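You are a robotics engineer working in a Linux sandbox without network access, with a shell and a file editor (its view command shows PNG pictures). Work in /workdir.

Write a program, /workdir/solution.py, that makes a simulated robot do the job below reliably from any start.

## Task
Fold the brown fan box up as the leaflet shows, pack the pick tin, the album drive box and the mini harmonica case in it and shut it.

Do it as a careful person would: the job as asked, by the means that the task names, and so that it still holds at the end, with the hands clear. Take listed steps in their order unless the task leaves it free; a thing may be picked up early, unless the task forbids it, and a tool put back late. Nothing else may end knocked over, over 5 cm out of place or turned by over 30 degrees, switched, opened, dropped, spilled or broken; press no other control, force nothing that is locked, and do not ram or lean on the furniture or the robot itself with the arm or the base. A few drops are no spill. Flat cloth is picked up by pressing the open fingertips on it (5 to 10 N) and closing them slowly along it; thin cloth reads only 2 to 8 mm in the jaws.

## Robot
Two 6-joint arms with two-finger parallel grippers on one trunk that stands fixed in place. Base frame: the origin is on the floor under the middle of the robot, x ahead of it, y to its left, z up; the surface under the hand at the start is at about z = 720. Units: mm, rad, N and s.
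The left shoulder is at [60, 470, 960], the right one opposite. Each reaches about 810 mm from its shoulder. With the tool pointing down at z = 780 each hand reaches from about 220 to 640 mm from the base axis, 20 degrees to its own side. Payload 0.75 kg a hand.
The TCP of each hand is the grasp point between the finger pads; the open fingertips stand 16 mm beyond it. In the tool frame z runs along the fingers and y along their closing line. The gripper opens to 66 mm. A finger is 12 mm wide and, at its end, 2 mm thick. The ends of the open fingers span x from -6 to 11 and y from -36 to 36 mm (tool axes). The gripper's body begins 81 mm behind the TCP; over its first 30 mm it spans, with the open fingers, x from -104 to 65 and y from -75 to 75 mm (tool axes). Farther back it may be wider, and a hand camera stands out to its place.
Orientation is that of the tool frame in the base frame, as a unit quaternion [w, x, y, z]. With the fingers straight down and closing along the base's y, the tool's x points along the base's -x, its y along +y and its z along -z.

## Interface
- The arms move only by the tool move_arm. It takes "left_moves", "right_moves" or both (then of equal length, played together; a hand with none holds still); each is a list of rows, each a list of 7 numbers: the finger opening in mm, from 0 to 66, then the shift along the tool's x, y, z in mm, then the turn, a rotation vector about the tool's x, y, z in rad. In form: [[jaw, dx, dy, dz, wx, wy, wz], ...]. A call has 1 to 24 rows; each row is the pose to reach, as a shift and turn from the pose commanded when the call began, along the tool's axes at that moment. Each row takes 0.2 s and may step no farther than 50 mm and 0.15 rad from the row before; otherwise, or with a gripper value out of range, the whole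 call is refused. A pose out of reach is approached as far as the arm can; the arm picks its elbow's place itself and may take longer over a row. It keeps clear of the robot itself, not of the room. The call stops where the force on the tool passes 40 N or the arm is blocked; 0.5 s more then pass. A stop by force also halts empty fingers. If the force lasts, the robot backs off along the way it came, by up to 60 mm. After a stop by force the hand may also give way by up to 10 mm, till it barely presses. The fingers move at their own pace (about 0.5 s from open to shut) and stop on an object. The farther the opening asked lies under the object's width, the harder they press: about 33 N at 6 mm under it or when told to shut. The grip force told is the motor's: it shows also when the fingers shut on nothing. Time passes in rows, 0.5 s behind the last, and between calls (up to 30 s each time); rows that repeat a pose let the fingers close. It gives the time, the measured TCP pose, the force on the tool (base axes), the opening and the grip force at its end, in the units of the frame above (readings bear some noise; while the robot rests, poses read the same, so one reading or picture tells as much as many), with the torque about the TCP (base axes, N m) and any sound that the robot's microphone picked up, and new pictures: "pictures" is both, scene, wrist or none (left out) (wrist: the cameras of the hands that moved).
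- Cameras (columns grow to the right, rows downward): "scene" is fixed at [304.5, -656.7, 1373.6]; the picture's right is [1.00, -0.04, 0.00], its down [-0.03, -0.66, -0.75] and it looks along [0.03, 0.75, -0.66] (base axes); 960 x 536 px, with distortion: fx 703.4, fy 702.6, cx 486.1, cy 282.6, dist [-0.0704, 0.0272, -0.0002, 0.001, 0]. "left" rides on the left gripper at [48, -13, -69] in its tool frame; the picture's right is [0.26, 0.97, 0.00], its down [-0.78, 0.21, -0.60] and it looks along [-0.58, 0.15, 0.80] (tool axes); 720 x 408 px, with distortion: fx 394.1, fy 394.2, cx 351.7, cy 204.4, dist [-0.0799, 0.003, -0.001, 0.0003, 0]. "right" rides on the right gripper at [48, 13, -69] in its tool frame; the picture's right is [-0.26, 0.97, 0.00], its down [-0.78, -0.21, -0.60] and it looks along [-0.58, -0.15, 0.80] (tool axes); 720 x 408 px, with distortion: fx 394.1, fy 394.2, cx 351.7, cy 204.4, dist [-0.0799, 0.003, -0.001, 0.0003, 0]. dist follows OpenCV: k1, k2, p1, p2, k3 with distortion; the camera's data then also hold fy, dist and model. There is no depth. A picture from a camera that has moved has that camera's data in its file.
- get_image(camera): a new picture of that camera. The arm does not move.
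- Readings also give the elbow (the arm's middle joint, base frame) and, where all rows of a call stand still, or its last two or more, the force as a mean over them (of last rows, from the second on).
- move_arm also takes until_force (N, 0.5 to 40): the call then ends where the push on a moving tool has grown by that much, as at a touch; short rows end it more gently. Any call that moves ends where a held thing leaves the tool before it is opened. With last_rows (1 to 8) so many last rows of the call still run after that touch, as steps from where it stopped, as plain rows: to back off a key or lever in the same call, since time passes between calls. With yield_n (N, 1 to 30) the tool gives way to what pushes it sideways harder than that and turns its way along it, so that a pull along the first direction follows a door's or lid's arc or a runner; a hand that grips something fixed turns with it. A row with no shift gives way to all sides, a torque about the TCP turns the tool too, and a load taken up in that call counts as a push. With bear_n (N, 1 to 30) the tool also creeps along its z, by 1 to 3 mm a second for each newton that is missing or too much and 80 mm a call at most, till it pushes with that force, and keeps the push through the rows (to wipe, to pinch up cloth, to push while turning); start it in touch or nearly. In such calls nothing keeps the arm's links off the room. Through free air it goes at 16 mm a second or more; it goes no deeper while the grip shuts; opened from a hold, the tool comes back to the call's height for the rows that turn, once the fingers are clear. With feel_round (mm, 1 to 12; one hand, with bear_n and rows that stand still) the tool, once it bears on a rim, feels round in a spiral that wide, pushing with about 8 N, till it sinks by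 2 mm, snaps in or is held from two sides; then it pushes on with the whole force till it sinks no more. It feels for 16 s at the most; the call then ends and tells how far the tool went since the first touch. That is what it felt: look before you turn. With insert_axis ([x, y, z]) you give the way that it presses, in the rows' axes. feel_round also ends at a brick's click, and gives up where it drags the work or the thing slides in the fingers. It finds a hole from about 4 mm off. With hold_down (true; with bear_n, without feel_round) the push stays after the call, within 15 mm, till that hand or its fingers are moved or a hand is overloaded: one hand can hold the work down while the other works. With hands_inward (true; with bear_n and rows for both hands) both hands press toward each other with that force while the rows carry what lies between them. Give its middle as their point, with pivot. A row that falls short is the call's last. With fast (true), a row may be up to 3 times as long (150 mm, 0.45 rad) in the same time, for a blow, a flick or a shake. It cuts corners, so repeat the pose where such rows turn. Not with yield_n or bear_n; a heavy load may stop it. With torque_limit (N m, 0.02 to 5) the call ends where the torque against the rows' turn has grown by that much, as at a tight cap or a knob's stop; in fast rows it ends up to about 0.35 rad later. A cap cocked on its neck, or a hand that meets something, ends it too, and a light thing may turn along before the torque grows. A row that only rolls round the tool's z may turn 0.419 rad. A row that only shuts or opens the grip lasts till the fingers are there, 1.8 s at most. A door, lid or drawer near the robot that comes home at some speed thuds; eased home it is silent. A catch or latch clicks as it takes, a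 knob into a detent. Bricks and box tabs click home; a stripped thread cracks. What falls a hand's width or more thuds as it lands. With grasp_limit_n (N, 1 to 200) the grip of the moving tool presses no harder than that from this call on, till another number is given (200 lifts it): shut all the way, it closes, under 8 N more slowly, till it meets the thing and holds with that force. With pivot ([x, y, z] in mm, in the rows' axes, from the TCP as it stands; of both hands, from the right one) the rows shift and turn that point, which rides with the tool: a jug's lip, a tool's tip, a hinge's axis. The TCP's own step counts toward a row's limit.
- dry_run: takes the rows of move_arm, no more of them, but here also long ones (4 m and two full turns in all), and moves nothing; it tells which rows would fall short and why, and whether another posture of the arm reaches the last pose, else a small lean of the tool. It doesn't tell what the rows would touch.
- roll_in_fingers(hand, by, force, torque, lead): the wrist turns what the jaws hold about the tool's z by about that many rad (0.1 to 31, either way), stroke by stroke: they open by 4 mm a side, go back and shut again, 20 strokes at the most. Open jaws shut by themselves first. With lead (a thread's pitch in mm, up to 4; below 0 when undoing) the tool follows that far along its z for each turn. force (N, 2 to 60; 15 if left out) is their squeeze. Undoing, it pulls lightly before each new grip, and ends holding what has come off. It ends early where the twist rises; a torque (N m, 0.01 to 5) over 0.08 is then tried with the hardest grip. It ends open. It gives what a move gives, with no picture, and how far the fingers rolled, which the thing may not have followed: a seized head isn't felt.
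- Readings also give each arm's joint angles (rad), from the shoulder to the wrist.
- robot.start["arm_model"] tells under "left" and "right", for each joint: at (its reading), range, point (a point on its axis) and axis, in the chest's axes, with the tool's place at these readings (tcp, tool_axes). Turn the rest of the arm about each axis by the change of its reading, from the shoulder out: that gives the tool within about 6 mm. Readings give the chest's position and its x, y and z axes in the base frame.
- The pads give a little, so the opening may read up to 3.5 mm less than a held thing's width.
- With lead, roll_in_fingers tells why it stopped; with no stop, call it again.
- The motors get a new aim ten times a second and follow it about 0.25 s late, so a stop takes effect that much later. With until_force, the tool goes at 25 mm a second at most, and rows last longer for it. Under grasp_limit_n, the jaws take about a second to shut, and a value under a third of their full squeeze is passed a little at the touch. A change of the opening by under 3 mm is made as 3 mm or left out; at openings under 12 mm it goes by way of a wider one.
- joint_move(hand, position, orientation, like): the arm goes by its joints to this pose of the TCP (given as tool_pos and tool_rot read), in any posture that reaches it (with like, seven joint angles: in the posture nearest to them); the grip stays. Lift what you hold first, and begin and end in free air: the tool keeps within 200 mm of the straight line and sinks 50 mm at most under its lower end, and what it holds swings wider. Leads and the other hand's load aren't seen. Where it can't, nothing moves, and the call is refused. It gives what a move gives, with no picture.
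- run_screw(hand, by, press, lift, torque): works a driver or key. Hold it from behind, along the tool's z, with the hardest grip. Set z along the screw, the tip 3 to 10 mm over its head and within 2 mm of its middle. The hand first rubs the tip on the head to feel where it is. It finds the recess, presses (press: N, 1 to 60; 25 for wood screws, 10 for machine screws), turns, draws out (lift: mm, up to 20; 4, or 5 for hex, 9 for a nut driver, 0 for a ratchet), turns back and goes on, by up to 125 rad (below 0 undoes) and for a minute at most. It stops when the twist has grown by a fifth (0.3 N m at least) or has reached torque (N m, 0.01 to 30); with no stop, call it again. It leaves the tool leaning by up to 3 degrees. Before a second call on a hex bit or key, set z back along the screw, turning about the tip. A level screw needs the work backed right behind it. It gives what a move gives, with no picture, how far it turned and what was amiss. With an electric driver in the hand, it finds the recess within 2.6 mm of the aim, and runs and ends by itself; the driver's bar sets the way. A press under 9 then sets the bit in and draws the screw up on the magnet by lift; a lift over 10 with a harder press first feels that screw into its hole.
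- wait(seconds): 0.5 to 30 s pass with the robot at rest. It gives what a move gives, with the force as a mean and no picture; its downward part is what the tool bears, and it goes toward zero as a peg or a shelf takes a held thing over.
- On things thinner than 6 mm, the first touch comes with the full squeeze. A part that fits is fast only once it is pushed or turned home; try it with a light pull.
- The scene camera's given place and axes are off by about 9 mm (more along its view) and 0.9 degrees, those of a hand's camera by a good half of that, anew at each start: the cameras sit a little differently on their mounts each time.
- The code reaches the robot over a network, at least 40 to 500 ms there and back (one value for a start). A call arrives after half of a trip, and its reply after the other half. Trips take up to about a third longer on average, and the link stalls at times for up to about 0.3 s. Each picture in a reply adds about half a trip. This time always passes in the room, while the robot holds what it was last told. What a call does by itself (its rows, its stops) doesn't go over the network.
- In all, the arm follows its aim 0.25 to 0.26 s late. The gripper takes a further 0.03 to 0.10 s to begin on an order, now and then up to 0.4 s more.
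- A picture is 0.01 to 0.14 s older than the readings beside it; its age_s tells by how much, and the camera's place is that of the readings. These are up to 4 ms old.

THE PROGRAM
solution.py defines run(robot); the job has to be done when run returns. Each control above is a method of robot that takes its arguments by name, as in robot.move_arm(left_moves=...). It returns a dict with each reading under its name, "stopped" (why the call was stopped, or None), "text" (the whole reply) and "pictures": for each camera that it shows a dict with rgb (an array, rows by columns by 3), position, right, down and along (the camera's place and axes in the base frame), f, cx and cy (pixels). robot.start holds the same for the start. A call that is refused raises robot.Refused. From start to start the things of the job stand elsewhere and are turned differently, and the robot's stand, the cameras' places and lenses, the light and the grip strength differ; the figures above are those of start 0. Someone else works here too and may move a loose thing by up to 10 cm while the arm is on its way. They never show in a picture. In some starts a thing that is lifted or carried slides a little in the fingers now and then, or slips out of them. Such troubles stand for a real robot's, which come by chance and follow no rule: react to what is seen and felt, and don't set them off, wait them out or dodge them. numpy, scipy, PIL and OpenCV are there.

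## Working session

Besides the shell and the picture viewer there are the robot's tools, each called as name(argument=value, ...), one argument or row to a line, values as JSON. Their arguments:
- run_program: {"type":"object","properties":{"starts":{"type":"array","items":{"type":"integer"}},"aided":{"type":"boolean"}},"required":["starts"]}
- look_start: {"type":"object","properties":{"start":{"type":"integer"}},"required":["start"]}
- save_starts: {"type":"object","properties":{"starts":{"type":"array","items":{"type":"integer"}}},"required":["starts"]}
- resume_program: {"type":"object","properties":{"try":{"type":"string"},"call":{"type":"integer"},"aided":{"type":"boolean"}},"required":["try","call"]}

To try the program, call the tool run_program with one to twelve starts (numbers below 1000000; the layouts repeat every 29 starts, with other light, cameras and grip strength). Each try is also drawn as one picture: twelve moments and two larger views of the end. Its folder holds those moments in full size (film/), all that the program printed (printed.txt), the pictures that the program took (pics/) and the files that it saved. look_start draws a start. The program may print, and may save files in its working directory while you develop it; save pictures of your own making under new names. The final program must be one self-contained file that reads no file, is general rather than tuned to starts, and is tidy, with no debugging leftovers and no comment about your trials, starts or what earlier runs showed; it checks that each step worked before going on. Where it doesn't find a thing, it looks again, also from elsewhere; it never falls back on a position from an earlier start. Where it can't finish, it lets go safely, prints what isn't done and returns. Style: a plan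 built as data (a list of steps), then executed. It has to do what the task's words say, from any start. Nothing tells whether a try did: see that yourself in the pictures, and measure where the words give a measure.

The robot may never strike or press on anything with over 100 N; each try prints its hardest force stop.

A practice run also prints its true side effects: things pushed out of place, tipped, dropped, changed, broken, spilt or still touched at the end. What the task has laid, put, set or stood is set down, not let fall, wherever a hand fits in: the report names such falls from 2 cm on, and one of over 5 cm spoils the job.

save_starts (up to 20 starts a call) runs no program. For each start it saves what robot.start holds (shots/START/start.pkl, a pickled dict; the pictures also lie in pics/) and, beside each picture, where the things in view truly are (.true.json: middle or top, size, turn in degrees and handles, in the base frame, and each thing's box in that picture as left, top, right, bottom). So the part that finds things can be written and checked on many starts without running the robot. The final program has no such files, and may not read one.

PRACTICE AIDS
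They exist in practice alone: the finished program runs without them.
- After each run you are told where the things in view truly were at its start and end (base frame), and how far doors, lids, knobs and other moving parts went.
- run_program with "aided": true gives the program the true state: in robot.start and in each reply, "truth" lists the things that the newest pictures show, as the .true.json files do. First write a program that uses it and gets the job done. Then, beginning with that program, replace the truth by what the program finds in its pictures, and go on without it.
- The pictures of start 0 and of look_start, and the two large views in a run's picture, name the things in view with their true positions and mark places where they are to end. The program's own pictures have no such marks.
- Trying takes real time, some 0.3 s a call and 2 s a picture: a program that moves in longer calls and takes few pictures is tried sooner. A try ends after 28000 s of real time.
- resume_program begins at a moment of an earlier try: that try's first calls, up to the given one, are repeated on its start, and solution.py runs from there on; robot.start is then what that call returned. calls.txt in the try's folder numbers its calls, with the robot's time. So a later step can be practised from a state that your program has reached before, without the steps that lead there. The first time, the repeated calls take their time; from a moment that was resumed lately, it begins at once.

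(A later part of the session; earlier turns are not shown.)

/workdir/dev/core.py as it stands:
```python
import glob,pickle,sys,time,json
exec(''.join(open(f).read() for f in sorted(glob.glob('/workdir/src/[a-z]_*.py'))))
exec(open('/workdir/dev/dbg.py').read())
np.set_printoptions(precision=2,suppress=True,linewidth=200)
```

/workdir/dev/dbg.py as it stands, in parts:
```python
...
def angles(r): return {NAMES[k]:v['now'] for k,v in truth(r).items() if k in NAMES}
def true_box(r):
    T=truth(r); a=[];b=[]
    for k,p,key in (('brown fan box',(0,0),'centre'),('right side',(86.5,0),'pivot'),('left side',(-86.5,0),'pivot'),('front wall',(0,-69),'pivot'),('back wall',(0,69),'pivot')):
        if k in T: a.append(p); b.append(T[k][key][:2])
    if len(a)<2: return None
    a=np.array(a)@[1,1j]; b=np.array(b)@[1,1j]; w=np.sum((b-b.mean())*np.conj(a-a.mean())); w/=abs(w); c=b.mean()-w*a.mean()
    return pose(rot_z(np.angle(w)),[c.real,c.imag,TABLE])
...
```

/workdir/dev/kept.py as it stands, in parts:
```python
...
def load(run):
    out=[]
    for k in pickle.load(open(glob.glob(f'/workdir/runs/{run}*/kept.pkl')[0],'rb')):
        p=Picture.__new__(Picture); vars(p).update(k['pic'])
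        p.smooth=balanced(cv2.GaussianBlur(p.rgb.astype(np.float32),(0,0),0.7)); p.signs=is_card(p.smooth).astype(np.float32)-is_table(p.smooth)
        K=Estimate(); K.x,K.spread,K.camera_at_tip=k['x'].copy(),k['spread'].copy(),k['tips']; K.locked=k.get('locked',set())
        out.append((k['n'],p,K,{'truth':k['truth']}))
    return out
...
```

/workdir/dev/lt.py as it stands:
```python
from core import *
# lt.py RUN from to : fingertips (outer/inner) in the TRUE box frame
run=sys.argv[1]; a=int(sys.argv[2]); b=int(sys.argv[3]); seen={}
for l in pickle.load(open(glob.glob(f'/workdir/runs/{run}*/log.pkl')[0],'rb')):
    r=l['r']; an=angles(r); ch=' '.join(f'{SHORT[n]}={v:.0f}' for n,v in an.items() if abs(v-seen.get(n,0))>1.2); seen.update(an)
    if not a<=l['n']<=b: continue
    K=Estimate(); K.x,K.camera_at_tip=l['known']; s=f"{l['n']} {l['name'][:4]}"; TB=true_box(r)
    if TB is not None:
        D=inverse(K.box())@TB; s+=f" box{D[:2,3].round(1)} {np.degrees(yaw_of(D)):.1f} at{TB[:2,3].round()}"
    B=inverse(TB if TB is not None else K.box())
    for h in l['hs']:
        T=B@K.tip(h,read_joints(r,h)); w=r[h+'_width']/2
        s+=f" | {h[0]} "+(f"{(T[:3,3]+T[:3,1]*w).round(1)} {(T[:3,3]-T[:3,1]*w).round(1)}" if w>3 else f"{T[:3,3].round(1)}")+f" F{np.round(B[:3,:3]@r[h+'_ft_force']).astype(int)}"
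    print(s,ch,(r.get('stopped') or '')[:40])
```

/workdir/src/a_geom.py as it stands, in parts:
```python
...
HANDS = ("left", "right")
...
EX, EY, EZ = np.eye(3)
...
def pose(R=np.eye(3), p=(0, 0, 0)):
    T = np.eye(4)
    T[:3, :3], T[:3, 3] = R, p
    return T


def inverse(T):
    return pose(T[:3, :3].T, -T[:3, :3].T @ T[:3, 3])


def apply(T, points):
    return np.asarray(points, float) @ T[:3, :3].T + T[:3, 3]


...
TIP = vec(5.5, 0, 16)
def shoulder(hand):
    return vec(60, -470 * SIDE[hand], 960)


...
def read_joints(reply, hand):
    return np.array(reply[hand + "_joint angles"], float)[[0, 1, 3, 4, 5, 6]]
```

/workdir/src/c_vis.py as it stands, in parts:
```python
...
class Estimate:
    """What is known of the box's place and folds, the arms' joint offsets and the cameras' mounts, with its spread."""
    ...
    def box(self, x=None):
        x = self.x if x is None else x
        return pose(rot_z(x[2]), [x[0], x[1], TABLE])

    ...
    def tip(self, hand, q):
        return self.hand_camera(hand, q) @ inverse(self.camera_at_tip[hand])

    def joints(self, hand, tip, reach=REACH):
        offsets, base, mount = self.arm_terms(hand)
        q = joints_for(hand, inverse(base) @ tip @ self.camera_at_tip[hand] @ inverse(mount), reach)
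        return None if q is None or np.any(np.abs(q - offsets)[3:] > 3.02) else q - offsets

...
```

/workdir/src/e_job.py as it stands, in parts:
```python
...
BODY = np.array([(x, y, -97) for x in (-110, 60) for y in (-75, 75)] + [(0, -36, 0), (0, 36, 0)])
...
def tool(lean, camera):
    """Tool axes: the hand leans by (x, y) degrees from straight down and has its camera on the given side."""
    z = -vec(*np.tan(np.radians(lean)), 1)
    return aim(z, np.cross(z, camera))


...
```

```bash
cd /workdir/dev && python lt.py 084_start55 286 300; echo; python lt.py 084_start55 322 335; echo;  python lt.py 084_start32 110 118; echo; python lt.py 084_start46 186 212; grep -n "^208\|^207\|^206" ../runs/084_start46/calls.txt | cut -c1-600
```

```text
286 move box[-20.1  -0.6] -8.2 at[371. -45.] | l [-86.7 198.2  32.2] [-23.  212.3  41.1] F[-1 -2 -4] | r [-19.7 134.6   2.2] F[ 8  0 19]  
287 move box[-20.1  -0.6] -8.2 at[371. -45.] | l [-138.   182.7   11.6] [-73.  191.7  17.2] F[0 0 1] | r [-19.7 133.9   1.6] F[ -5 -12  23]  
288 move box[-20.1  -0.6] -8.2 at[371. -45.] | l [-133.7  180.9    2.7] [-68.8 190.3   8.2] F[-1  2  4] | r [-19.5 134.2   1.9] F[ -5 -12  23]  
289 move box[-20.1  -0.6] -8.2 at[371. -45.] | l [-73.  194.5  31.5] [ -8.6 206.1  38.6] F[-4  2  2] | r [-19.2 134.2   1.9] F[ 2 -3 21]  
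290 move box[-20.1  -0.6] -8.2 at[371. -45.] | l [-58.8 198.3  18.9] [  5.8 209.3  25.3] F[-5  2  2] | r [-18.8 134.4   2.4] F[-2 -9 22]  
291 move box[-20.1  -0.6] -8.2 at[371. -45.] | l [-58.  202.5   6.1] [  6.6 213.6  11.8] F[-3  2  4] | r [-19.5 135.1   2.8] F[ 2 -5 23]  
292 move box[-20.1  -0.6] -8.2 at[371. -45.] | l [-58.4 201.9   4.8] [  6.2 212.7  10.4] F[-4  3  3] | r [-19.7 134.3   2. ] F[ 0 -5 21]  
293 move box[-20.1  -0.6] -8.2 at[371. -45.] | l [-49.7 207.5  18.3] [ 14.3 220.7  25.5] F[ 4 -3 -5] | r [-19.9 134.4   2.2] F[ 4 -3 20]  
294 move box[-20.1  -0.6] -8.2 at[371. -45.] | l [-63.2 203.8   3. ] [  1.4 214.8   8.4] F[-3  3  7] | r [-19.8 134.3   2.3] F[ 2  0 22]  
295 move box[-20.1  -0.6] -8.2 at[371. -45.] | l [-50.2 208.   17.6] [ 13.9 220.9  24.9] F[ 4 -3 -5] | r [-20.5 134.5   1.8] F[ 7 -2 20]  
296 move box[-20.1  -0.6] -8.2 at[371. -45.] | l [-64.1 202.9   2.8] [  0.5 213.8   8.3] F[1 0 4] | r [-20.5 134.4   1.5] F[ 2 -2 24]  
297 move box[-20.1  -0.6] -8.2 at[371. -45.] | l [-51.1 208.3  16.3] [ 13.  221.5  23.5] F[ 5 -4 -5] | r [-20.2 134.3   1.7] F[ 6 -2 20]  
298 move box[-20.1  -0.6] -8.2 at[371. -45.] | l [-66.3 202.2   3.4] [ -2.  213.2   8.7] F[0 2 5] | r [-20.5 135.    2.4] F[ 3 -2 24]  
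299 move box[-20.1  -0.6] -8.2 at[371. -45.] | l [-110.8  184.4   52.8] [-45.9 193.4  58.6] F[ 6 -4 -4] | r [-20.1 134.8   1.7] F[-2 -5 24]  
300 move box[-20.   -0.3] -8.0 at[371. -45.] | l [-109.3  184.4  118.4] [-44.4 193.7 124.5] F[ 1 -1 -5]  

322 join box[0.8 4.4] 0.5 at[390. -40.] | l [ -7.2 242.5 166.6] [ 58.5 241.4 166.4] F[-4  3  1]  
323 move box[0.8 4.4] 0.5 at[390. -40.] | l [ -6.5 242.2 166.3] [ 59.2 241.1 166.2] F[-4  1  0]  
324 join box[0.4 4.7] 0.5 at[390. -40.] | l [-125.7  194.4  118.6] [-60.2 193.6 124.6] F[ 4 -5 -3]  
325 move box[0.4 4.7] 0.5 at[390. -40.] | l [-125.9  194.3    0.9] [-60.3 193.7   6.4] F[-3  1  8] | r [-16.6 131.1   1.5] F[ 3  4 16]  
326 move box[-3.9  2.7] 0.4 at[385. -42.] | l [-119.1  196.4    0.3] [-53.3 196.4   6.2] F[-22   6  16] | r [-16.6 132.3   1.9] F[15  4 18]  
327 move box[-13.3   0.8] -4.2 at[376. -44.] | l [-83.5 202.1  32.8] [-19.1 212.1  41.7] F[ 0 -1 -4] | r [-18.7 132.5   2. ] F[ 7 -2 18]  
328 move box[-13.3   0.8] -4.2 at[376. -44.] | l [-134.6  190.4   12. ] [-69.2 194.7  17.5] F[0 0 2] | r [-18.2 132.6   2.2] F[ -6 -13  24]  
329 move box[-13.2   1. ] -3.9 at[376. -44.] | l [-124.   188.7    0.8] [-58.7 193.8   6.6] F[2 1 6] | r [-17.7 132.1   1.5] F[ -6 -12  25]  
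330 move box[-14.5   0.8] -4.7 at[375. -44.] | l [-118.8  191.    -0.1] [-53.3 197.8   6.6] F[-12   0  10] | r [-18.  133.2   2.8] F[11  2 19]  
331 move box[-19.3  -0.1] -6.8 at[370. -45.] | l [-82.9 201.1  33.1] [-18.9 213.8  41.9] F[ 0 -1 -5] | r [-18.2 133.5   2.5] F[ 5 -4 20]  
332 move box[-19.3  -0.1] -6.8 at[370. -45.] | l [-132.7  185.5   12.2] [-67.6 193.3  17.8] F[0 0 2] | r [-18.1 132.2   1.4] F[-4 -9 23]  
333 move box[-19.3   0.1] -6.5 at[370. -45.] | l [-129.   184.3    0.9] [-63.9 192.3   6.4] F[0 0 4] | r [-17.2 132.6   2.1] F[-4 -8 24]  
334 move box[-20.4   0.4] -7.1 at[369. -44.] | l [-119.6  188.6    0.4] [-55.4 199.8   6.2] F[1 2 2] | r [-18.1 132.5   2.4] F[-3 -6  3]  stopped in row 7 (left hand): the force 
335 join box[-20.4   0.4] -7.1 at[369. -44.] | r [-18.4 132.2   2.3] F[-1 -3  0]  

110 move box[-0.  -4.3] -2.2 at[385. 104.] | l [-53.5  14.4  14.2] [12.  18.5 19. ] F[-10   6  20] | r [ -3.6 -32.9   4.4] F[ 0 -6 21]  
111 move box[-0.  -4.3] -2.2 at[385. 104.] | l [-117.1   11.9   58.2] [-51.9  14.   64.2] F[ 5 -5 -4] | r [ -3.7 -33.1   4.2] F[ -6 -10  23] s-=95 be-=-44 fe-=-44 
112 move box[-0.  -4.3] -2.2 at[385. 104.] | l [-115.9   10.5  118.3] [-50.7  13.  124.2] F[ 0  0 -4]  
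113 join box[-0.  -4.3] -2.2 at[385. 104.] | l [-11.2  57.4 165.6] [ 54.2  60.1 165.5] F[-5  3  1]  
114 move box[-0.  -4.3] -2.2 at[385. 104.] | l [-10.7  57.  166.5] [ 54.7  59.6 166.4] F[-5  3  0]  
115 join box[ 0.9 -2.2] -0.2 at[385. 104.] | l [ 71.8  14.1 124.6] [136.5  14.2 114.4] F[-9  5  0]  
116 move box[ 0.9 -2.2] -0.2 at[385. 104.] | l [73.4 15.3  8.4] [138.   15.2  -1.4] F[ 4 -1  7] | r [ -3.1 -32.6   4.6] F[-3 -5 22]  
117 move box[ 1.3 -2. ] 0.2 at[386. 104.] | l [69.5 16.4  8.5] [134.   15.1  -1.6] F[2 0 0] | r [ -2.7 -32.7   4.6] F[3 3 0]  stopped in row 4 (right hand): the force
118 join box[ 1.3 -2.2] -0.0 at[386. 104.] | r [ -2.5 -33.2   4.4] F[-3 -4  0]  

186 move box[4.3 2.4] -0.2 at[353.  29.] | r [ 94.5 -62.3 167.9] [ 28.7 -63.4 167.8] F[ 5  6 -1]  
187 join box[2.2 3.5] 0.3 at[353.  29.] | r [  -2.5 -113.8  125.2] [  -2.8 -178.9  116.2] F[ 7  8 -1]  
188 move box[2.2 3.5] 0.3 at[353.  29.] | l [-5.1 19.   3.5] F[ 1 -1 17] | r [  -2.6 -113.2    7.9] [  -2.7 -178.1   -1.2] F[-3 -3  4]  
189 move box[2.2 3.7] 0.3 at[353.  30.] | l [-5.3 19.1  2.9] F[ 1 11 21] | r [  -5.  -105.4    8.9] [  -5.3 -170.8   -0.5] F[ -4 -18  10]  
190 move box[2.4 4.1] 0.7 at[353.  30.] | l [-5.4 19.1  2.7] F[-1 10 19] | r [ -4.6 -81.6  51.4] [  -5.3 -146.8   41.4] F[ -2 -12  10] inner=54 top=9 
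191 move box[2.4 4.1] 0.7 at[353.  30.] | l [-5.2 18.4  3.5] F[-2  3 20] | r [  -4.8 -116.2   43.4] [  -5.3 -181.4   34.5] F[ 6  7 -4] inner=27 top=0 
192 move box[2.4 4.1] 0.7 at[353.  30.] | l [-5.8 18.9  3. ] F[ 1  3 20] | r [ -1.8 -87.3  61. ] [  -2.8 -145.7   30.3] F[-1 -2 -5] inner=42 top=6 front=7 
193 move box[2.2 3.7] 0.3 at[353.  30.] | l [-5.9 19.2  2.5] F[-1  8 19] | r [-11.2 -43.7  70. ] [  -9.9 -101.9   38.8] F[ 1 -2 -7] inner=27 top=3 front=55 
194 move box[1.8 3.1] 0.5 at[353.  29.] | l [-5.3 19.1  3.1] F[-2  6 19] | r [ -2.2 -18.5  70.5] [ -2.6 -76.8  39.5] F[-5 -9  2] top=1 front=86 
195 move box[1.8 3.1] 0.5 at[353.  29.] | l [-5.2 19.   3.3] F[-2  2 20] | r [ -0.9 -95.2 132.1] [  -1.4 -153.3  101.3] F[ 5  5 -4] front=43 
196 join box[1.8 3.1] 0.5 at[353.  29.] | r [-106.7  -46.4  134.8] [-105.8 -112.2  134.7] F[-2 -8  0]  
197 move box[1.8 3.1] 0.5 at[353.  29.] | r [-106.5  -46.5  134.8] [-105.6 -112.3  134.8] F[-2 -8 -1]  
198 join box[3.5 2.3] 1.0 at[353.  29.] | r [  -6.4 -143.3  135.7] [  -6.9 -201.5  104.9] F[ 6  5 -3]  
199 move box[3.5 2.3] 1.0 at[353.  29.] | l [-4.4 19.3  3.5] F[ 2  4 19] | r [ -9.1 -73.8  65.9] [  -9.6 -113.2   44.7] F[-5 -7  3] inner=29 front=84 
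200 move box[3.5 2.3] 1.0 at[353.  29.] | l [-5.4 18.6  3.6] F[-3  1 19] | r [ -8.9 -58.1  41.5] [  -9.4 -101.7   27.7] F[-6 -4 10] top=75 inner=57 fe-=92 
201 move box[3.5 2.3] 1.0 at[353.  29.] | l [-5.1 19.5  2.6] F[ 0  2 19] | r [ -8.6 -36.1  15.9] [ -9.1 -72.   14.3] F[-4 -9  5] front=88 top=85 
202 move box[4.1 2.3] 1.2 at[353.  29.] | l [-5.6 19.2  3. ] F[ 0  2 18] | r [-12.5 -38.2  -1.3] [-13.3 -72.7   0.7] F[-1 -2 25] inner=70 front=86 top=74 fe-=90 
203 move box[7.1 3. ] 2.1 at[356.  30.] | l [-5.7 20.5  3. ] F[ 1  4 18] | r [-12.6 -35.9   2.9] [-13.7 -72.4   4.8] F[ 2  1 -3] inner=68 top=72 
204 move box[4.9 1.4] 1.7 at[354.  28.] | l [-5.4 21.   2.9] F[ 1  2 19] | r [-12.3 -43.5  -0.3] [-12.9 -72.1   1.1] F[ 8 13 -6] front=87 inner=105 top=43 
205 move box[ 2.2 -0.7] 1.6 at[351.  26.] | l [-5.9 20.1  3.2] F[ 0 -3 16] | r [-12.  -43.5   1. ] [-12.5 -71.6   2.4] F[ 2 10 -6] inner=109 top=40 
206 move box[ 0.5 -3.6] 1.4 at[350.  23.] | l [-5.3 21.3  3.9] F[-1 -9 15] | r [-12.3 -44.2   0.4] [-12.7 -72.    2.2] F[-1 10  0] inner=111 top=39 
207 move box[ 0.2 -8.2] 1.9 at[349.  19.] | l [-5.4 26.3  3.7] F[-3 -9 15] | r [-12.1 -45.1  -0. ] [-12.4 -72.4   1.7] F[ 6 24 -1]  
208 move box[ -4.7 -12.1] 0.8 at[344.  15.] | l [-5.8 26.8  3.1] F[-2  0  2] | r [-11.2 -37.4  12.5] [-11.9 -74.9  10.7] F[-5 -6 -1] inner=104 front=79 top=23 stopped in row 6 (right hand): the force
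209 join box[ -4.7 -12.1] 0.8 at[344.  15.] | r [-10.5 -36.9  13. ] [-11.2 -74.5  11.2] F[-1  1 -3]  
210 move box[ -4.5 -11.7] 0.6 at[344.  15.] | r [-10.8 -31.6  13.3] [-11.5 -81.4  10.9] F[-1 -2 -1] front=70 inner=64 top=34 
211 move box[ -4.1 -11.7] 0.8 at[345.  15.] | r [ -9.2 -37.3 120.7] [-10.1 -86.9 118.2] F[ 0 -1 -5] front=49 
212 join box[ -4.1 -11.7] 0.8 at[345.  15.] | r [   4.1 -405.8  318.5] [   5.5 -455.3  320.3] F[5 1 2]  
206:206 440.6 s move_arm
207:207 442.5 s move_arm
208:208 444.5 s move_arm
```

```bash
cd /workdir/dev && python lt.py 084_start44 196 222 | cut -c1-200 | sed 's/| l [^|]*|/|/'; echo; python lt.py 084_start55 218 229| sed 's/| l [^|]*|/|/';echo; python lt.py 084_start32 226 240| sed 's/| l [^|]*|/|/'; echo; python lt.py 084_start40 271 284| sed 's/| l [^|]*|/|/'
```

```text
196 move box[-4.3 -0.6] -0.4 at[349.  75.] | r [-97.2 -46.  138.4] [ -90.9 -111.7  138.2] F[-2 -9 -1]  
197 join box[-2.1 -1.6] -0.6 at[349.  75.] | r [  49.  -445.   326.9] [  53.2 -510.9  325.4] F[5 2 3]  
198 move box[-2.1 -1.6] -0.6 at[349.  75.] | l [-0.5 65.  81.3] F[ 5 -4 -5]  
199 join box[-2.1 -1.6] -0.6 at[349.  75.] | l [ 0.9 15.7 79.2] F[-5  5  1]  
200 move box[-2.1 -1.6] -0.6 at[349.  75.] | l [ 0.3 17.9  2. ] F[0 0 9]  
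201 move box[ -0.8 -61.9] -0.9 at[345.  15.] | l [2.8 9.9 4.6] F[ 0  1 -4] front=39 
202 move box[ -0.8 -61.9] -0.9 at[345.  15.] | l [ 3.6 12.  82.9] F[ 0  1 -6]  
203 move box[-2.5 -5.6] -0.9 at[345.  15.] | l [  2.9  11.8 120.2] F[ 0 -1 -4]  
204 join box[-2.5 -5.6] -0.9 at[345.  15.] | l [ 30.6  27.6 229. ] F[ 0  0 -5]  
205 move box[-2.5 -5.6] -0.9 at[345.  15.] | l [ -3.3  23.1 229.6] [ 62.2  29.7 229.8] F[ 2 -2 -4]  
206 join box[-2.6 -0.9] -0.4 at[345.  15.] | l [-31.2  20.8 119.8] [ 34.6  21.1 119.8] F[ 2 -1  3]  
207 move box[-2.4 -0.9] -0.4 at[345.  15.] | l [ 1.7 21.2  4.7] F[-1  0 20]  
208 join box[-2.2 -0.9] -0.2 at[345.  15.] | r [ 53.  -56.  167.8] [-12.6 -62.8 167.7] F[-4 -7  1]  
209 move box[-2.2 -0.9] -0.2 at[345.  15.] | r [ 53.3 -55.7 166.9] [-12.4 -62.5 166.8] F[-5 -7  1]  
210 join box[-2.1 -0.3] -0.3 at[345.  15.] | r [   2.7 -139.1  137.3] [   3.4 -197.3  106.3] F[ 6  5 -3]  
211 move box[-1.6 -0.5] -0.4 at[346.  14.] | r [  1.1 -72.9  67.4] [   1.1 -112.4   46.2] F[-4 -6  3] inner=12 top=3 front=84 
212 move box[-1.6 -0.5] -0.4 at[346.  14.] | r [  0.7 -54.1  45.4] [  0.9 -97.7  31.4] F[-5 -5 12] top=88 front=82 inner=24 
213 move box[-1.4 -0.5] -0.5 at[346.  14.] | r [  0.9 -34.4  18.8] [  1.  -68.2  17. ] F[-3 -8  7] inner=39 top=99 front=90 
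214 move box[-1.4 -0.5] -0.5 at[346.  14.] | r [ -0.1 -38.9  -0.4] [ -0.1 -71.9   1.4] F[-2 -8 27] inner=57 
215 move box[-1.4 -0.5] -0.5 at[346.  14.] | r [ -1.2 -38.3   1.2] [ -1.  -73.2   3.5] F[ -4  -8 -12] front=89 fe-=90 
216 move box[-1.4 -0.8] -0.6 at[346.  14.] | r [ -0.9 -46.6   3.1] [ -0.6 -67.8   4.1] F[ 6 12 -5] inner=82 top=84 
217 move box[-1.4 -0.8] -0.6 at[346.  14.] | r [ -0.3 -59.7   3.6] [ -0.2 -68.2   4.1] F[ 3  7 -3] front=90 inner=110 top=70 
218 move box[-2.2 -2.7] -0.7 at[345.  12.] | r [ -0.2 -59.2   3.7] [ -0.1 -67.7   4.2] F[ 1 13  0]  
219 move box[-2.1 -3.9] -0.6 at[345.  11.] | r [ -0.1 -58.8   2.1] [  0.1 -77.9   3.4] F[ 6 23 -6] inner=102 top=79 
220 move box[-2.1 -3.9] -0.6 at[345.  11.] | r [  4.4 -47.4  68. ] [  4.7 -77.1  63.9] F[ 6  8 -4] inner=99 
221 move box[-2.1 -3.9] -0.6 at[345.  11.] | r [  3.6 -45.3 121. ] [  3.8 -75.  116.8] F[ 0  0 -5]  
222 join box[-2.1 -3.9] -0.6 at[345.  11.] | r [ 35.  -13.6 168.1] [  5.2 -16.7 168.1] F[ 0  1 -3]  

218 join box[-1.1  3.8] 1.1 at[349.  35.] | r [  -2.9 -144.6  135.8] [  -3.6 -203.1  105. ] F[ 6  5 -2]  
219 move box[-1.1  3.8] 1.1 at[349.  35.] | r [ -2.3 -75.3  67.3] [  -2.7 -114.8   46.1] F[-4 -6  2] inner=28 front=83 
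220 move box[-1.   3.6] 1.1 at[349.  35.] | r [ -1.9 -58.5  43. ] [  -2.5 -102.1   28.9] F[-6 -3 10] top=79 front=85 inner=54 fe-=91 
221 move box[-1.1  3.8] 1.1 at[349.  35.] | r [ -3.6 -39.4  15. ] [ -4.  -73.2  13.6] F[-4 -7  6] inner=51 front=90 top=93 
222 move box[-1.1  3.8] 1.1 at[349.  35.] | r [ -7.7 -40.2   0.9] [ -8.1 -73.7   2.7] F[-4 -6 25] inner=53 front=88 top=96 
223 move box[-1.1  3.8] 1.1 at[349.  35.] | r [ -6.9 -40.2   2.6] [ -7.3 -74.8   4.7] F[ -1  -5 -10]  
224 move box[0.1 4.6] 1.7 at[350.  36.] | r [ -6.9 -51.4   3.4] [ -7.3 -73.1   4.4] F[ 6 10 -2] inner=80 top=85 
225 move box[0.7 4.9] 1.8 at[350.  36.] | r [ -7.  -64.4   4.4] [ -7.2 -72.8   4.9] F[ 6 12  0] front=90 inner=109 top=71 
226 move box[-0.3  4. ] 1.6 at[349.  35.] | r [ -6.9 -64.4   4.7] [ -7.1 -72.8   5.2] F[ 2 14  2]  
227 move box[-0.8  2.8] 1.3 at[349.  34.] | r [ -6.9 -64.6   2.6] [ -7.2 -83.    3.8] F[ 5 24 -5] inner=101 top=79 
228 move box[-0.8  2.6] 1.3 at[349.  34.] | r [ -1.  -51.5  68.2] [ -1.7 -82.   63.9] F[ 5  9 -2] inner=99 
229 move box[-0.8  2.6] 1.3 at[349.  34.] | r [ -0.3 -52.4 122.3] [ -1.  -82.9 117.9] F[ 1  2 -5]  

226 join box[ 1.  -0.7] -0.7 at[347.   9.] | r [   0.1 -140.7  136.1] [   1.2 -199.   105.3] F[ 6  5 -3]  
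227 move box[ 1.2 -0.7] -0.7 at[347.   9.] | r [ -1.4 -71.1  66.7] [  -0.9 -110.5   45.6] F[-4 -6  2] inner=11 top=3 front=86 fe+=90 
228 move box[ 1.2 -0.7] -0.7 at[347.   9.] | r [ -1.2 -53.3  44. ] [ -0.7 -97.1  29.9] F[-6 -5 12] top=91 front=84 inner=23 
229 move box[ 1.2 -0.7] -0.7 at[347.   9.] | r [ -2.4 -34.   18.9] [ -2.  -69.7  17.1] F[-3 -5  0] inner=37 top=99 front=90 stopped in row 8 (right hand): the held 
230 move box[ 1.2 -0.9] -0.5 at[347.   9.] | r [ -2.3 -33.5  19.1] [ -2.1 -69.1  17.4] F[-4 -9  7]  
231 move box[ 1.2 -0.7] -0.7 at[347.   9.] | r [ -2.7 -37.5  -0. ] [ -2.4 -70.8   1.5] F[ 1 -2 23] inner=51 
232 move box[ 1.8 -0.7] -0.2 at[348.   9.] | r [ -3.1 -36.2   2.8] [ -3.1 -71.8   4.8] F[ -2  -5 -10] front=88 top=97 
233 move box[ 2.  -0.7] -0.2 at[348.   9.] | r [ -2.4 -46.2   4. ] [ -2.4 -70.3   5.1] F[ 7 10 -4] inner=69 top=92 
234 move box[ 3.  -0.6] 0.4 at[349.   9.] | r [ -3.5 -61.1   6.4] [ -3.5 -69.7   6.8] F[ 0  1 -6] front=90 inner=109 top=71 
235 move box[ 2.2 -2.9] -0.4 at[348.   7.] | r [ -2.9 -61.5   3.9] [ -2.9 -70.3   4.5] F[-1  9  3]  
236 move box[ 2.  -3.7] -0.6 at[348.   6.] | r [ -2.3 -61.3   1.5] [ -2.2 -80.2   2.8] F[ 4 19 -4] inner=100 top=80 
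237 move box[ 2.  -3.9] -0.4 at[348.   6.] | r [ -0.2 -45.4  71.1] [  0.  -75.9  66.6] F[ 5  8 -3] inner=98 
238 move box[ 2.  -3.9] -0.4 at[348.   6.] | r [ -2.1 -44.7 123. ] [ -2.1 -75.3 118.6] F[ 1  1 -5]  
239 join box[ 2.  -3.9] -0.4 at[348.   6.] | r [ 24.7  -7.5 169.1] [ -6.1  -9.9 169. ] F[ 1  2 -4]  
240 move box[ 2.  -3.9] -0.4 at[348.   6.] | r [ 42.8  -6.2 170.4] [-22.9 -10.8 170.1] F[ 1  1 -4]  

271 move box[3.2 4.4] 0.2 at[353.  14.] | l [-3.7 15.6  4.1] F[-1  2 22]  
272 join box[3.2 4.2] 0.2 at[353.  14.] | r [ 46.5 -59.6 168.3] [-19.2 -64.4 168.4] F[-4 -5  0]  
273 move box[3.2 4.2] 0.2 at[353.  14.] | r [ 46.6 -59.5 167.5] [-19.1 -64.2 167.7] F[-4 -6  0]  
274 join box[3.2 4.4] 0.0 at[353.  14.] | r [  -3.1 -145.4  135.6] [  -3.  -203.5  104.9] F[ 4  4 -3]  
275 move box[3.2 4.4] 0.0 at[353.  14.] | r [ -6.8 -74.   64.7] [  -6.6 -113.4   43.8] F[-3 -6  3] top=3 inner=10 front=90 
276 move box[3.2 4.4] 0.0 at[353.  14.] | r [ -5.8 -59.5  43.8] [  -6.  -102.6   29.9] F[-4 -3 10] top=94 front=87 inner=21 fe+=93 fe-=93 
277 move box[3.2 4.4] 0.0 at[353.  14.] | r [ -5.8 -39.6  19.4] [ -5.7 -76.3  17.7] F[-2 -4  6] inner=38 top=98 front=90 
278 move box[3.2 4.4] 0.0 at[353.  14.] | r [ -6.9 -45.8  -0.4] [ -6.9 -79.1   1.6] F[ -6 -14  26] inner=57 
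279 move box[3.4 4.2] 0.2 at[353.  14.] | r [ -6.2 -44.6   2.8] [ -6.3 -79.2   5.1] F[ -4 -11 -11] front=88 top=97 fe+=90 fe-=90 
280 move box[3.6 4.2] 0.2 at[353.  14.] | r [ -6.1 -54.1   5.7] [ -6.1 -74.9   6.6] F[-1 -1  1] inner=90 top=76 stopped in row 4 (right hand): the held 
281 move box[4.  4.2] 0.1 at[354.  14.] | r [ -6.4 -55.2   5.7] [ -6.3 -75.4   6.7] F[ 3  3 -8] inner=88 top=79 
282 move box[4.4 5.2] 0.2 at[354.  15.] | r [ -5.8 -66.2   6.9] [ -5.8 -74.7   7.4] F[ 1  3 -1] front=90 inner=110 top=70 
283 move box[4.2 4.4] 0.4 at[354.  14.] | r [ -6.2 -66.1   6.6] [ -6.2 -74.6   7.2] F[-4  5  6]  
284 move box[4. 1.] -0.1 at[353.  11.] | r [ -5.4 -66.3   1.5] [ -5.4 -88.3   3.2] F[ 5 20 -4] inner=100 top=81 
```

```bash
cd /workdir/dev && cat > ro.py <<'E'
from core import *
for f in sorted(sum([glob.glob(f'/workdir/runs/{a}*/log.pkl') for a in sys.argv[1:]],[])):
    d=os.path.dirname(f)
    try: S={k:pickle.loads(v)['n'] for k,v in pickle.load(open(d+'/states.pkl','rb')).items()}
    except Exception: continue
    if 'roll' not in S: continue
    L=pickle.load(open(f,'rb')); s=d.split('/')[-1]+' '; last=None
    for l in L:
        if not S.get('front',S['roll'])<l['n']<=S.get('lock',S['roll']+16) or 'right' not in l['hs'] or len(l['hs'])<2: continue
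        a=angles(l['r']); K=Estimate(); K.x,K.camera_at_tip=l['known']
        if not all(k in a for k in('front','top','inner')): continue
        T=inverse(K.box())@K.tip('right',read_joints(l['r'],'right')); p=T[:3,3]+T[:3,1]*np.sign(T[1,1])*l['r']['right_width']/2
        cur=f"{a['front']:.0f}/{a['top']:.0f}/{a['inner']:.0f}"+(f"@{p[1]:.0f},{p[2]:.0f}" if l['n']>S['roll'] and p[2]>12 and a['inner']<80 else '')
        if a['inner']>3 and cur!=last: s+=cur+' '
        last=cur
    print(s[:260])
E
python ro.py 06 07 08
```

```text
Traceback (most recent call last):
  File "/workdir/dev/ro.py", line 3, in <module>
    d=os.path.dirname(f)
      ^^
NameError: name 'os' is not defined. Did you forget to import 'os'?
```

```bash
cd /workdir/dev && sed -i '1a import os' ro.py && python ro.py 06 07 08
```

```text
061_start1 -0/16/52 -0/4/23 8/12/38 10/5/57 10/5/57@-68,85 10/5/57@-36,44 10/5/57@-35,14 8/5/57 5/5/56 0/5/56 7/5/56@-49,69 
061_start2 -0/12/48 0/-0/20 11/8/34 41/13/112 18/4/59 24/6/74@-70,85 19/11/139 
061_start7 -0/15/51 -0/4/22 9/11/36 10/4/57 10/4/57@-67,85 10/4/57@-36,43 10/4/57@-33,14 7/4/57 8/4/57 6/4/57 1/4/56 8/4/56@-48,69 
062_start1 9/12/29 56/7/19 87/6/19 43/6/18 78/9/22@-70,84 90/29/76@-31,46 85/23/114 88/19/127 88/19/126 87/19/124 88/12/132 89/10/134 89/10/135 89/11/135 49/2/119 
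063_start1 78/8/22@-69,85 84/9/22@-60,85 89/10/24@-52,83 90/13/29@-44,80 90/18/38@-37,73 90/26/46@-32,66 90/36/50@-29,56 90/47/54@-29,47 
064_start1 83/8/20@-71,67 91/22/37@-54,62 89/68/39@-50,48 
065_start1 83/8/20@-71,66 86/89/37@-54,43 90/97/41@-33,17 90/98/60 89/97/59 89/85/79 90/71/109 90/77/103 90/78/101 
066_start10 10/13/28 54/8/18 87/7/17 44/7/17 85/8/19@-71,65 86/89/34@-56,42 90/98/39@-34,16 90/98/59 89/97/57 89/84/81 90/71/109 90/80/101 90/80/99 
066_start2 16/8/20 58/3/12 86/3/12 43/2/12 84/4/13@-72,67 84/90/25@-53,44 90/99/41@-34,17 90/98/56 89/97/56 89/86/78 90/72/109 90/72/108 90/81/100 90/81/98 
066_start7 10/12/30 61/6/19 89/6/19 45/5/18 87/6/20@-70,65 87/90/37@-55,42 90/98/42@-36,16 90/98/42@-35,17 90/98/58 90/97/57 89/85/79 90/71/110 90/71/109 90/80/100 90/80/99 
068_start2 -0/10/36 0/0/13 11/10/28 56/3/14 90/1/14 45/1/14 86/2/16@-72,66 84/87/31@-54,43 90/99/40@-34,18 90/98/57 89/97/56 89/88/74 90/71/109 90/78/102 90/80/99 
068_start25 -0/11/39 -0/0/15 11/9/28 55/4/17 86/2/17 42/2/16 83/3/18@-72,67 83/84/35@-55,44 90/98/40@-33,18 90/98/58 89/97/57 89/86/78 90/71/109 90/78/103 90/78/101 
068_start5 13/17/34 -0/4/14 9/13/27 55/6/15 88/5/15 44/4/15 84/5/16@-73,66 86/91/30@-53,44 90/99/38@-33,18 90/98/54 88/97/53 89/88/76 90/70/110 90/71/110 90/82/99 90/82/97 
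068_start7 -0/19/42 1/4/17 10/13/29 59/7/19 90/6/18 45/6/18 86/7/19@-72,66 86/89/36@-55,41 90/98/41@-34,17 90/98/49 88/97/48 89/86/78 90/71/109 90/81/99 90/81/98 
072_start1 -0/8/66 -0/0/30 6/5/45 57/3/31 86/1/31 43/1/31 80/2/33@-72,66 84/70/64@-54,42 87/79/61@-33,18 88/86/65 88/86/68 87/82/67 89/83/83 90/70/110 90/74/106 90/74/105 
072_start12 11/15/43 -0/3/19 10/9/30 55/5/20 86/4/20 43/4/19 82/5/21@-73,65 85/85/39@-54,44 90/98/41@-35,18 90/97/60 89/97/60 89/76/90 89/77/90 90/70/110 90/80/100 90/81/98 
072_start13 -0/9/39 1/-0/15 11/8/28 55/3/17 87/1/17 43/1/16 85/2/18@-72,68 83/84/35@-54,44 90/99/39@-34,18 90/98/58 90/97/57 89/72/101 90/70/110 90/80/100 90/81/98 
072_start16 -0/10/59 -0/1/26 8/8/42 55/4/27 88/2/27 44/2/26 80/3/28@-72,65 82/34/98 90/30/111 85/24/114 85/24/113 85/13/123 86/12/124 86/9/128 87/10/128 82/10/119 
072_start28 -0/14/23 -0/-0/6 14/11/18 57/3/8 87/2/8 43/2/8 84/4/10@-73,66 83/91/19@-54,45 90/99/36@-33,19 90/98/52 88/97/52 89/85/79 90/71/109 90/79/101 90/80/99 
072_start9 -0/14/18 0/0/4 13/10/13 53/4/6 84/2/6 42/2/6 85/4/8@-72,67 83/93/16@-53,46 88/92/47@-33,19 88/97/54 88/96/52 89/86/77 90/70/110 90/71/110 90/81/100 90/80/99 
084_start32 -0/13/26 0/-0/8 13/10/20 57/3/10 87/1/10 44/1/10 86/3/11@-72,67 84/91/23@-54,44 90/99/37@-35,19 90/99/37@-34,19 90/98/51 88/97/50 89/92/69 90/71/109 90/80/100 90/81/98 
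084_start40 -0/14/22 -0/-0/6 15/11/17 60/2/9 90/2/9 45/2/9 90/3/10@-70,65 87/94/21@-55,44 90/98/38@-35,19 90/98/57 88/97/56 89/76/90 89/79/88 90/70/110 90/71/109 90/81/100 90/81/98 
084_start44 -0/13/28 0/-0/9 13/10/22 54/3/11 87/1/11 44/1/11 84/3/12@-73,67 82/88/24@-55,45 90/99/39@-35,19 90/98/57 89/97/56 89/84/82 90/70/110 90/71/109 90/79/102 90/80/99 
084_start46 -0/9/54 0/0/27 7/6/42 55/3/27 86/1/27 43/1/27 84/2/29@-72,66 84/75/57@-56,42 88/85/56@-34,16 86/74/70 85/72/68 87/43/105 87/40/109 87/39/111 87/38/112 79/23/104 
084_start55 -0/9/51 0/0/26 8/6/39 54/3/27 86/1/26 43/1/26 83/2/28@-71,67 85/79/54@-55,43 90/93/51@-36,15 88/96/53 88/95/52 89/85/80 90/71/109 90/79/101 90/80/99 
```

```bash
cd /workdir/dev && cat > li.py <<'E'
from core import *
import os
for f in sorted(sum([glob.glob(f'/workdir/runs/{a}*/log.pkl') for a in sys.argv[1:]],[])):
    d=os.path.dirname(f)
    try: S={k:pickle.loads(v)['n'] for k,v in pickle.load(open(d+'/states.pkl','rb')).items()}
    except Exception: continue
    if 'front' not in S: continue
    L=pickle.load(open(f,'rb')); s=d.split('/')[-1]+' '; k=0
    for l in L:
        if not S['front']<l['n']<=S.get('roll',S['front']+16) or 'right' not in l['hs'] or len(l['hs'])<2: continue
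        a=angles(l['r']); K=Estimate(); K.x,K.camera_at_tip=l['known']; k+=1
        if not all(k in a for k in('front','top','inner')) or k not in (2,3,5): continue
        T=inverse(K.box())@K.tip('right',read_joints(l['r'],'right')); p=T[:3,3]-T[:3,1]*np.sign(T[1,1])*l['r']['right_width']/2
        s+=f"| {a['front']:.0f}/{a['top']:.0f}/{a['inner']:.0f} @{p[1]:.0f},{p[2]:.0f} a{np.degrees(np.arctan2(p[2],-122-p[1])):.0f} r{np.hypot(p[2],-122-p[1]):.0f} "
    print(s[:260])
E
python li.py 066 068 07 08
```

```text
066_start10 | 54/8/18 @-97,39 a122 r46 | 87/7/17 @-71,41 a141 r65 
066_start2 | 58/3/12 @-93,38 a127 r48 | 86/3/12 @-71,43 a140 r67 
066_start7 | 61/6/19 @-95,39 a125 r48 | 89/6/19 @-72,41 a141 r65 
068_start2 | 0/-0/0 @-169,-1 a-2 r47 | -0/10/36 @-155,32 a45 r46 | 11/10/28 @-143,30 a55 r37 
068_start25 | 0/-0/0 @-167,-1 a-1 r45 | -0/11/39 @-150,36 a52 r45 | 11/9/28 @-142,30 a57 r36 
068_start5 | 0/-0/0 @-170,0 a0 r48 | 13/17/34 @-138,38 a68 r41 | 9/13/27 @-144,30 a54 r38 
068_start7 | 0/-0/0 @-174,0 a0 r52 | -0/19/42 @-145,42 a61 r48 | 10/13/29 @-142,31 a57 r37 
072_start1 | 0/-0/0 @-169,-1 a-2 r47 | -0/8/66 @-137,44 a71 r46 | 6/5/45 @-141,32 a59 r37 
072_start12 | 0/-0/-0 @-167,-2 a-2 r45 | 11/15/43 @-135,39 a72 r41 | 10/9/30 @-142,31 a57 r37 
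072_start13 | -0/-0/-0 @-168,-1 a-2 r46 | -0/9/39 @-151,33 a49 r44 | 11/8/28 @-142,30 a56 r36 
072_start16 | -0/-0/0 @-170,-2 a-3 r48 | -0/10/59 @-140,42 a67 r46 | 8/8/42 @-139,32 a62 r37 
072_start28 | -0/-0/0 @-168,-1 a-1 r46 | -0/14/23 @-158,28 a38 r46 | 14/11/18 @-143,30 a55 r37 
072_start9 | 0/-0/-0 @-165,-0 a-0 r43 | -0/14/18 @-157,27 a37 r44 | 13/10/13 @-146,26 a47 r35 
084_start32 | -0/-0/-0 @-167,-1 a-1 r45 | -0/13/26 @-157,28 a39 r45 | 13/10/20 @-143,30 a55 r36 
084_start40 | -0/-0/0 @-168,-1 a-2 r46 | -0/14/22 @-159,27 a36 r46 | 15/11/17 @-144,29 a53 r37 
084_start44 | -0/0/-0 @-168,-1 a-1 r46 | -0/13/28 @-156,30 a41 r46 | 13/10/22 @-142,30 a56 r36 
084_start46 | 0/-0/0 @-167,-1 a-1 r45 | -0/9/54 @-143,41 a63 r46 | 7/6/42 @-142,30 a57 r36 
084_start55 | 0/-0/-0 @-166,-1 a-1 r44 | -0/9/51 @-144,41 a61 r46 | 8/6/39 @-141,31 a59 r37 
```

```bash
cd /workdir/dev && cut -c1-220 ../runs/084_start42/full.txt | sed -n 13,60p; cat > t1.py <<'E'
from core import *
L=pickle.load(open('/workdir/runs/084_start42/log.pkl','rb')); l=[l for l in L if l['n']==128][0]
K=Estimate(); K.x,K.camera_at_tip=l['known']; print(K.x[:3],K.x[K.ARM['right']][:6])
for lean in range(30,60,4):
    T=K.box()@pose(tool((0,-lean),EY),(0,-35,0)); print(lean,K.joints('right',T,700), np.linalg.norm(T[:3,3]-T[:3,2]*216-shoulder('right')))
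S={k:pickle.loads(v) for k,v in pickle.load(open('/workdir/runs/084_start42/states.pkl','rb')).items()}
print({k:v for k,v in S['s-']['job'].items() if k!='heap'})
E
python t1.py
```

```text
== free @ 27
33 l [  61 -179    6] e[ 4 -2 -2] F[2 1 3] w6 |  tou->[367 560 754] y0 
34 l [  61 -203   16] e[ 3 35 -7] F[-1  0 -6] w5 |  tou->[363 572 752] y0 
35 l [  57 -231   21] e[-1  6 -2] F[-3 -1 -5] w5 |  tou->[369 590 751] y0 
36 l [  59 -237   22] e[ 1  0 -1] F[3 2 3] w5 |  tou->[368 594 751] y0 
37 l [  57 -182  144] e[0 1 1] F[ 1  0 -5] w50 |  tou->[366 579 748] y0 
   see s362/1/0   off[ 0.1 -2.3] 0.5
   see r109/0/0   off[ 0.2 -2.4] 0.5
   see r152/0/1   off[-0.5 -3.2] 0.6
   see l191/0/0   off[-0.4 -3.2] 0.6
   see l238/1/6   off[-1.  -3.2] 0.6
   see r146/0/4   off[-0.7 -3.1] 0.4
   see r164/1/3   off[ 0.5 -1.5] 0.2
   see r110/1/2   off[ 0.5 -1.5] 0.2
room -33.0 465.0 606.0
== place @ 64
70 l [ -80 -112    2] e[-1 -6 -2] F[ 8 -4 11] w0 r [ 98 137   4] e[-1  4 -1] F[-3  3  8] w0 | top=1 box[-20  -1] -53 right hand out of reach, approached as far as the arm can: row 20 (row 20: the arm would meet the robot
!! FAILED place 70 the arm was stopped: out of reach
   see l7/131/5 NO 
   see l134/26/1   off[ 2.5 -3.8] 0.3
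82 l [88 -9  1] e[31 24 -2] F[-3 -1 -1] w0 r [-44 120   4] e[-23 -11  -2] F[-2  4  2] w0 |  box[-20  14] -22 stopped in row 11 (left hand): the force on the tool passed its limit at 40 N (the readings are from after the 
!! FAILED place 82 the arm was stopped: stopped in row 11 (left hand): the force on the tool passed its limit at 40 N (the readings are from after the stop); the commanded pose is now the measured one
   see l119/1/18   off[ 2.6 -2.8] 0.4
   see l181/10/4   off[1.3 2.5] 0.5
   see s319/0/4   off[0.6 0.5] 0.6
   see l245/0/3   off[0.9 3.3] 0.5
   see s400/2/5   off[-0.   0.7] 0.3
114 l [  5 257   1] e[-5  1 -2] F[-3  1  9] w0 r [ -29 -144    3] e[ 0 -1  0] F[-1 -1  7] w0 | top=0 
   see l228/0/1   off[-0.1  3.3] 0.2
   see s402/0/4   off[-0.6  1. ] 0.1
== s- @ 121
   see l208/1/1   off[0.8 3. ] 0.1
!! FAILED s- 128 the right hand cannot reach the box where it lies
   see l181/0/1   off[1.1 2.6] -0.0
!! FAILED s- 134 the right hand cannot reach the box where it lies
   see l180/0/0   off[0.7 2.8] 0.0
!! FAILED s- 140 the right hand cannot reach the box where it lies
   see l179/0/0   off[0.5 3.2] 0.1
!! gave up
top=0
[409.55 163.    -0.01] [-0.01 -0.01  0.01  0.05 -0.02 -0.03]
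30 None 603.8105485137445
34 None 594.2098955126536
38 None 585.4128872136953
42 [0.92 1.2  0.84 0.71 0.63 2.  ] 577.5000265862982
46 [0.91 1.19 0.9  0.9  0.58 1.82] 570.5473929142483
50 [0.9  1.19 0.96 1.1  0.56 1.61] 564.6248988058092
54 [0.89 1.19 1.   1.31 0.56 1.41] 559.7944989972158
58 [0.88 1.2  1.02 1.5  0.58 1.23] 556.108445396339
{'clicks': 0, 'held': set(), 'low': np.float64(-33.0), 'high': np.float64(465.0), 'ahead': np.float64(606.0), 'flat_y': np.float64(163.0), 'roll_y': np.float64(65.0), 'lid_y': np.float64(53.0), 'pack_y': np.float64(53.0)}
```

```bash
cd /workdir/dev && cat > t2.py <<'E'
from core import *
for run,n in (('084_start42',70),('084_start40',79),('084_start42',82),('084_start40',56)):
    L=pickle.load(open(f'/workdir/runs/{run}/log.pkl','rb'))
    for l in L:
        if l['n'] in(n-1,n):
            K=Estimate(); K.x,K.camera_at_tip=l['known']
            print(run,l['n'],[x[:200] for x in l['r']['text'].split('\n') if 'reach' in x or 'stopped' in x])
            TB=true_box(l['r'])
            for h in HANDS:
                C=l['arms'][h]['command']; P=apply(C,BODY+TIP); T=K.tip(h,read_joints(l['r'],h))
                print('  ',h,'cmd',C[:3,3],'z',C[:3,2].round(2),'gap',P[P[:,2]<860,0].min().round(),'q',l['arms'][h]['q'].round(2).tolist(),'at',T[:3,3],'in true box',apply(inverse(TB),T[:3,3]))
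E
python t2.py
```

```text
084_start42 69 []
   left cmd [318.22 361.97 739.  ] z [ 0.17 -0.15 -0.97] gap 222.0 q [0.34, 0.33, 2.53, 0.97, 0.1, 0.83] at [323.46 355.48 720.03] in true box [  70.39 -106.74    0.03]
   right cmd [446.92  72.12 727.65] z [ 0.11  0.52 -0.85] gap 358.0 q [0.88, 1.16, 0.85, 0.41, 0.65, 2.13] at [452.78  86.61 724.57] in true box [-64.47 159.39   4.57]
084_start42 70 ["right hand out of reach, approached as far as the arm can: row 20 (row 20: the arm would meet the robot's body; short by 7.0 mm and 0.0 rad)"]
   left cmd [479.29 356.29 757.03] z [ 0.23 -0.17 -0.96] gap 380.0 q [0.21, 0.56, 1.98, 0.31, 0.39, 1.4] at [473.25 360.36 721.58] in true box [  51.37 -116.12    1.58]
   right cmd [291.48 117.65 760.37] z [ 0.14  0.58 -0.8 ] gap 199.0 q [1.17, 0.94, 1.32, 0.31, 0.32, 2.41] at [291.6  113.73 724.35] in true box [-38.36 176.74   4.35]
084_start40 78 []
   left cmd [306.67 218.59 735.6 ] z [ 0.13 -0.17 -0.98] gap 220.0 q [0.78, 0.45, 2.26, 0.12, 0.2, 2.22] at [309.84 210.96 721.81] in true box [101.35  32.05   1.81]
   right cmd [407.03  54.13 740.3 ] z [ 0.15  0.23 -0.96] gap 320.0 q [0.98, 1.11, 0.83, 0.0, 0.92, 2.55] at [409.16  51.46 722.37] in true box [-71.3  -42.09   2.37]
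084_start40 79 ["right hand out of reach, approached as far as the arm can: row 19 (row 19: the arm would meet the robot's body; short by 5.0 mm and 0.0 rad)"]
   left cmd [384.25 216.03 738.27] z [ 0.16 -0.18 -0.97] gap 296.0 q [0.65, 0.54, 2.05, 0.15, 0.34, 2.08] at [355.59 215.42 721.62] in true box [107.33  30.21   1.62]
   right cmd [266.68  56.52 742.24] z [ 0.14  0.24 -0.96] gap 179.0 q [1.19, 0.86, 1.33, -0.07, 0.67, 2.81] at [293.81  33.92 721.94] in true box [-82.94  53.89   1.94]
084_start42 81 []
   left cmd [319.23 325.6  738.65] z [ 0.17 -0.16 -0.97] gap 223.0 q [0.47, 0.35, 2.48, 0.69, 0.09, 1.24] at [320.3  321.49 719.81] in true box [112.51  30.19  -0.19]
   right cmd [376.63 132.75 727.2 ] z [ 0.12  0.52 -0.85] gap 287.0 q [1.04, 1.2, 0.76, 0.26, 0.64, 2.4] at [381.87 149.61 724.7 ] in true box [-62.64  81.76   4.7 ]
084_start42 82 ['stopped in row 11 (left hand): the force on the tool passed its limit at 40 N (the readings are from after the stop); the commanded pose is now the measured one']
   left cmd [410.51 318.06 754.33] z [ 0.23 -0.18 -0.96] gap 311.0 q [0.37, 0.46, 2.21, 0.35, 0.25, 1.49] at [367.03 328.95 721.31] in true box [108.85  18.79   1.31]
   right cmd [323.28 156.77 763.77] z [ 0.15  0.57 -0.8 ] gap 231.0 q [1.15, 1.1, 0.96, 0.2, 0.51, 2.52] at [342.48 146.43 723.6 ] in true box [-61.21  89.48   3.6 ]
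084_start40 55 []
   left cmd [304.73 307.   736.49] z [ 0.13 -0.18 -0.97] gap 218.0 q [0.53, 0.36, 2.47, 0.78, 0.13, 1.31] at [308.73 300.95 721.25] in true box [ 67.53 -81.88   1.25]
   right cmd [399.28 131.55 739.24] z [ 0.13  0.59 -0.8 ] gap 310.0 q [0.99, 1.19, 0.78, 0.4, 0.57, 2.28] at [401.1  137.91 725.21] in true box [-103.2    -4.65    5.21]
084_start40 56 ['stopped in row 15 (left hand): the force on the tool passed its limit at 40 N (the readings are from after the stop); the commanded pose is now the measured one']
   left cmd [414.01 205.   755.05] z [ 0.19 -0.2  -0.96] gap 323.0 q [0.62, 0.58, 1.95, 0.14, 0.39, 2.05] at [376.77 253.63 722.37] in true box [ 60.18 -83.44   2.37]
   right cmd [314.36  48.47 764.3 ] z [ 0.18  0.61 -0.77] gap 221.0 q [1.07, 0.79, 1.65, 1.07, 0.15, 1.61] at [350.34  59.49 729.01] in true box [-84.17  49.06   9.01]
```

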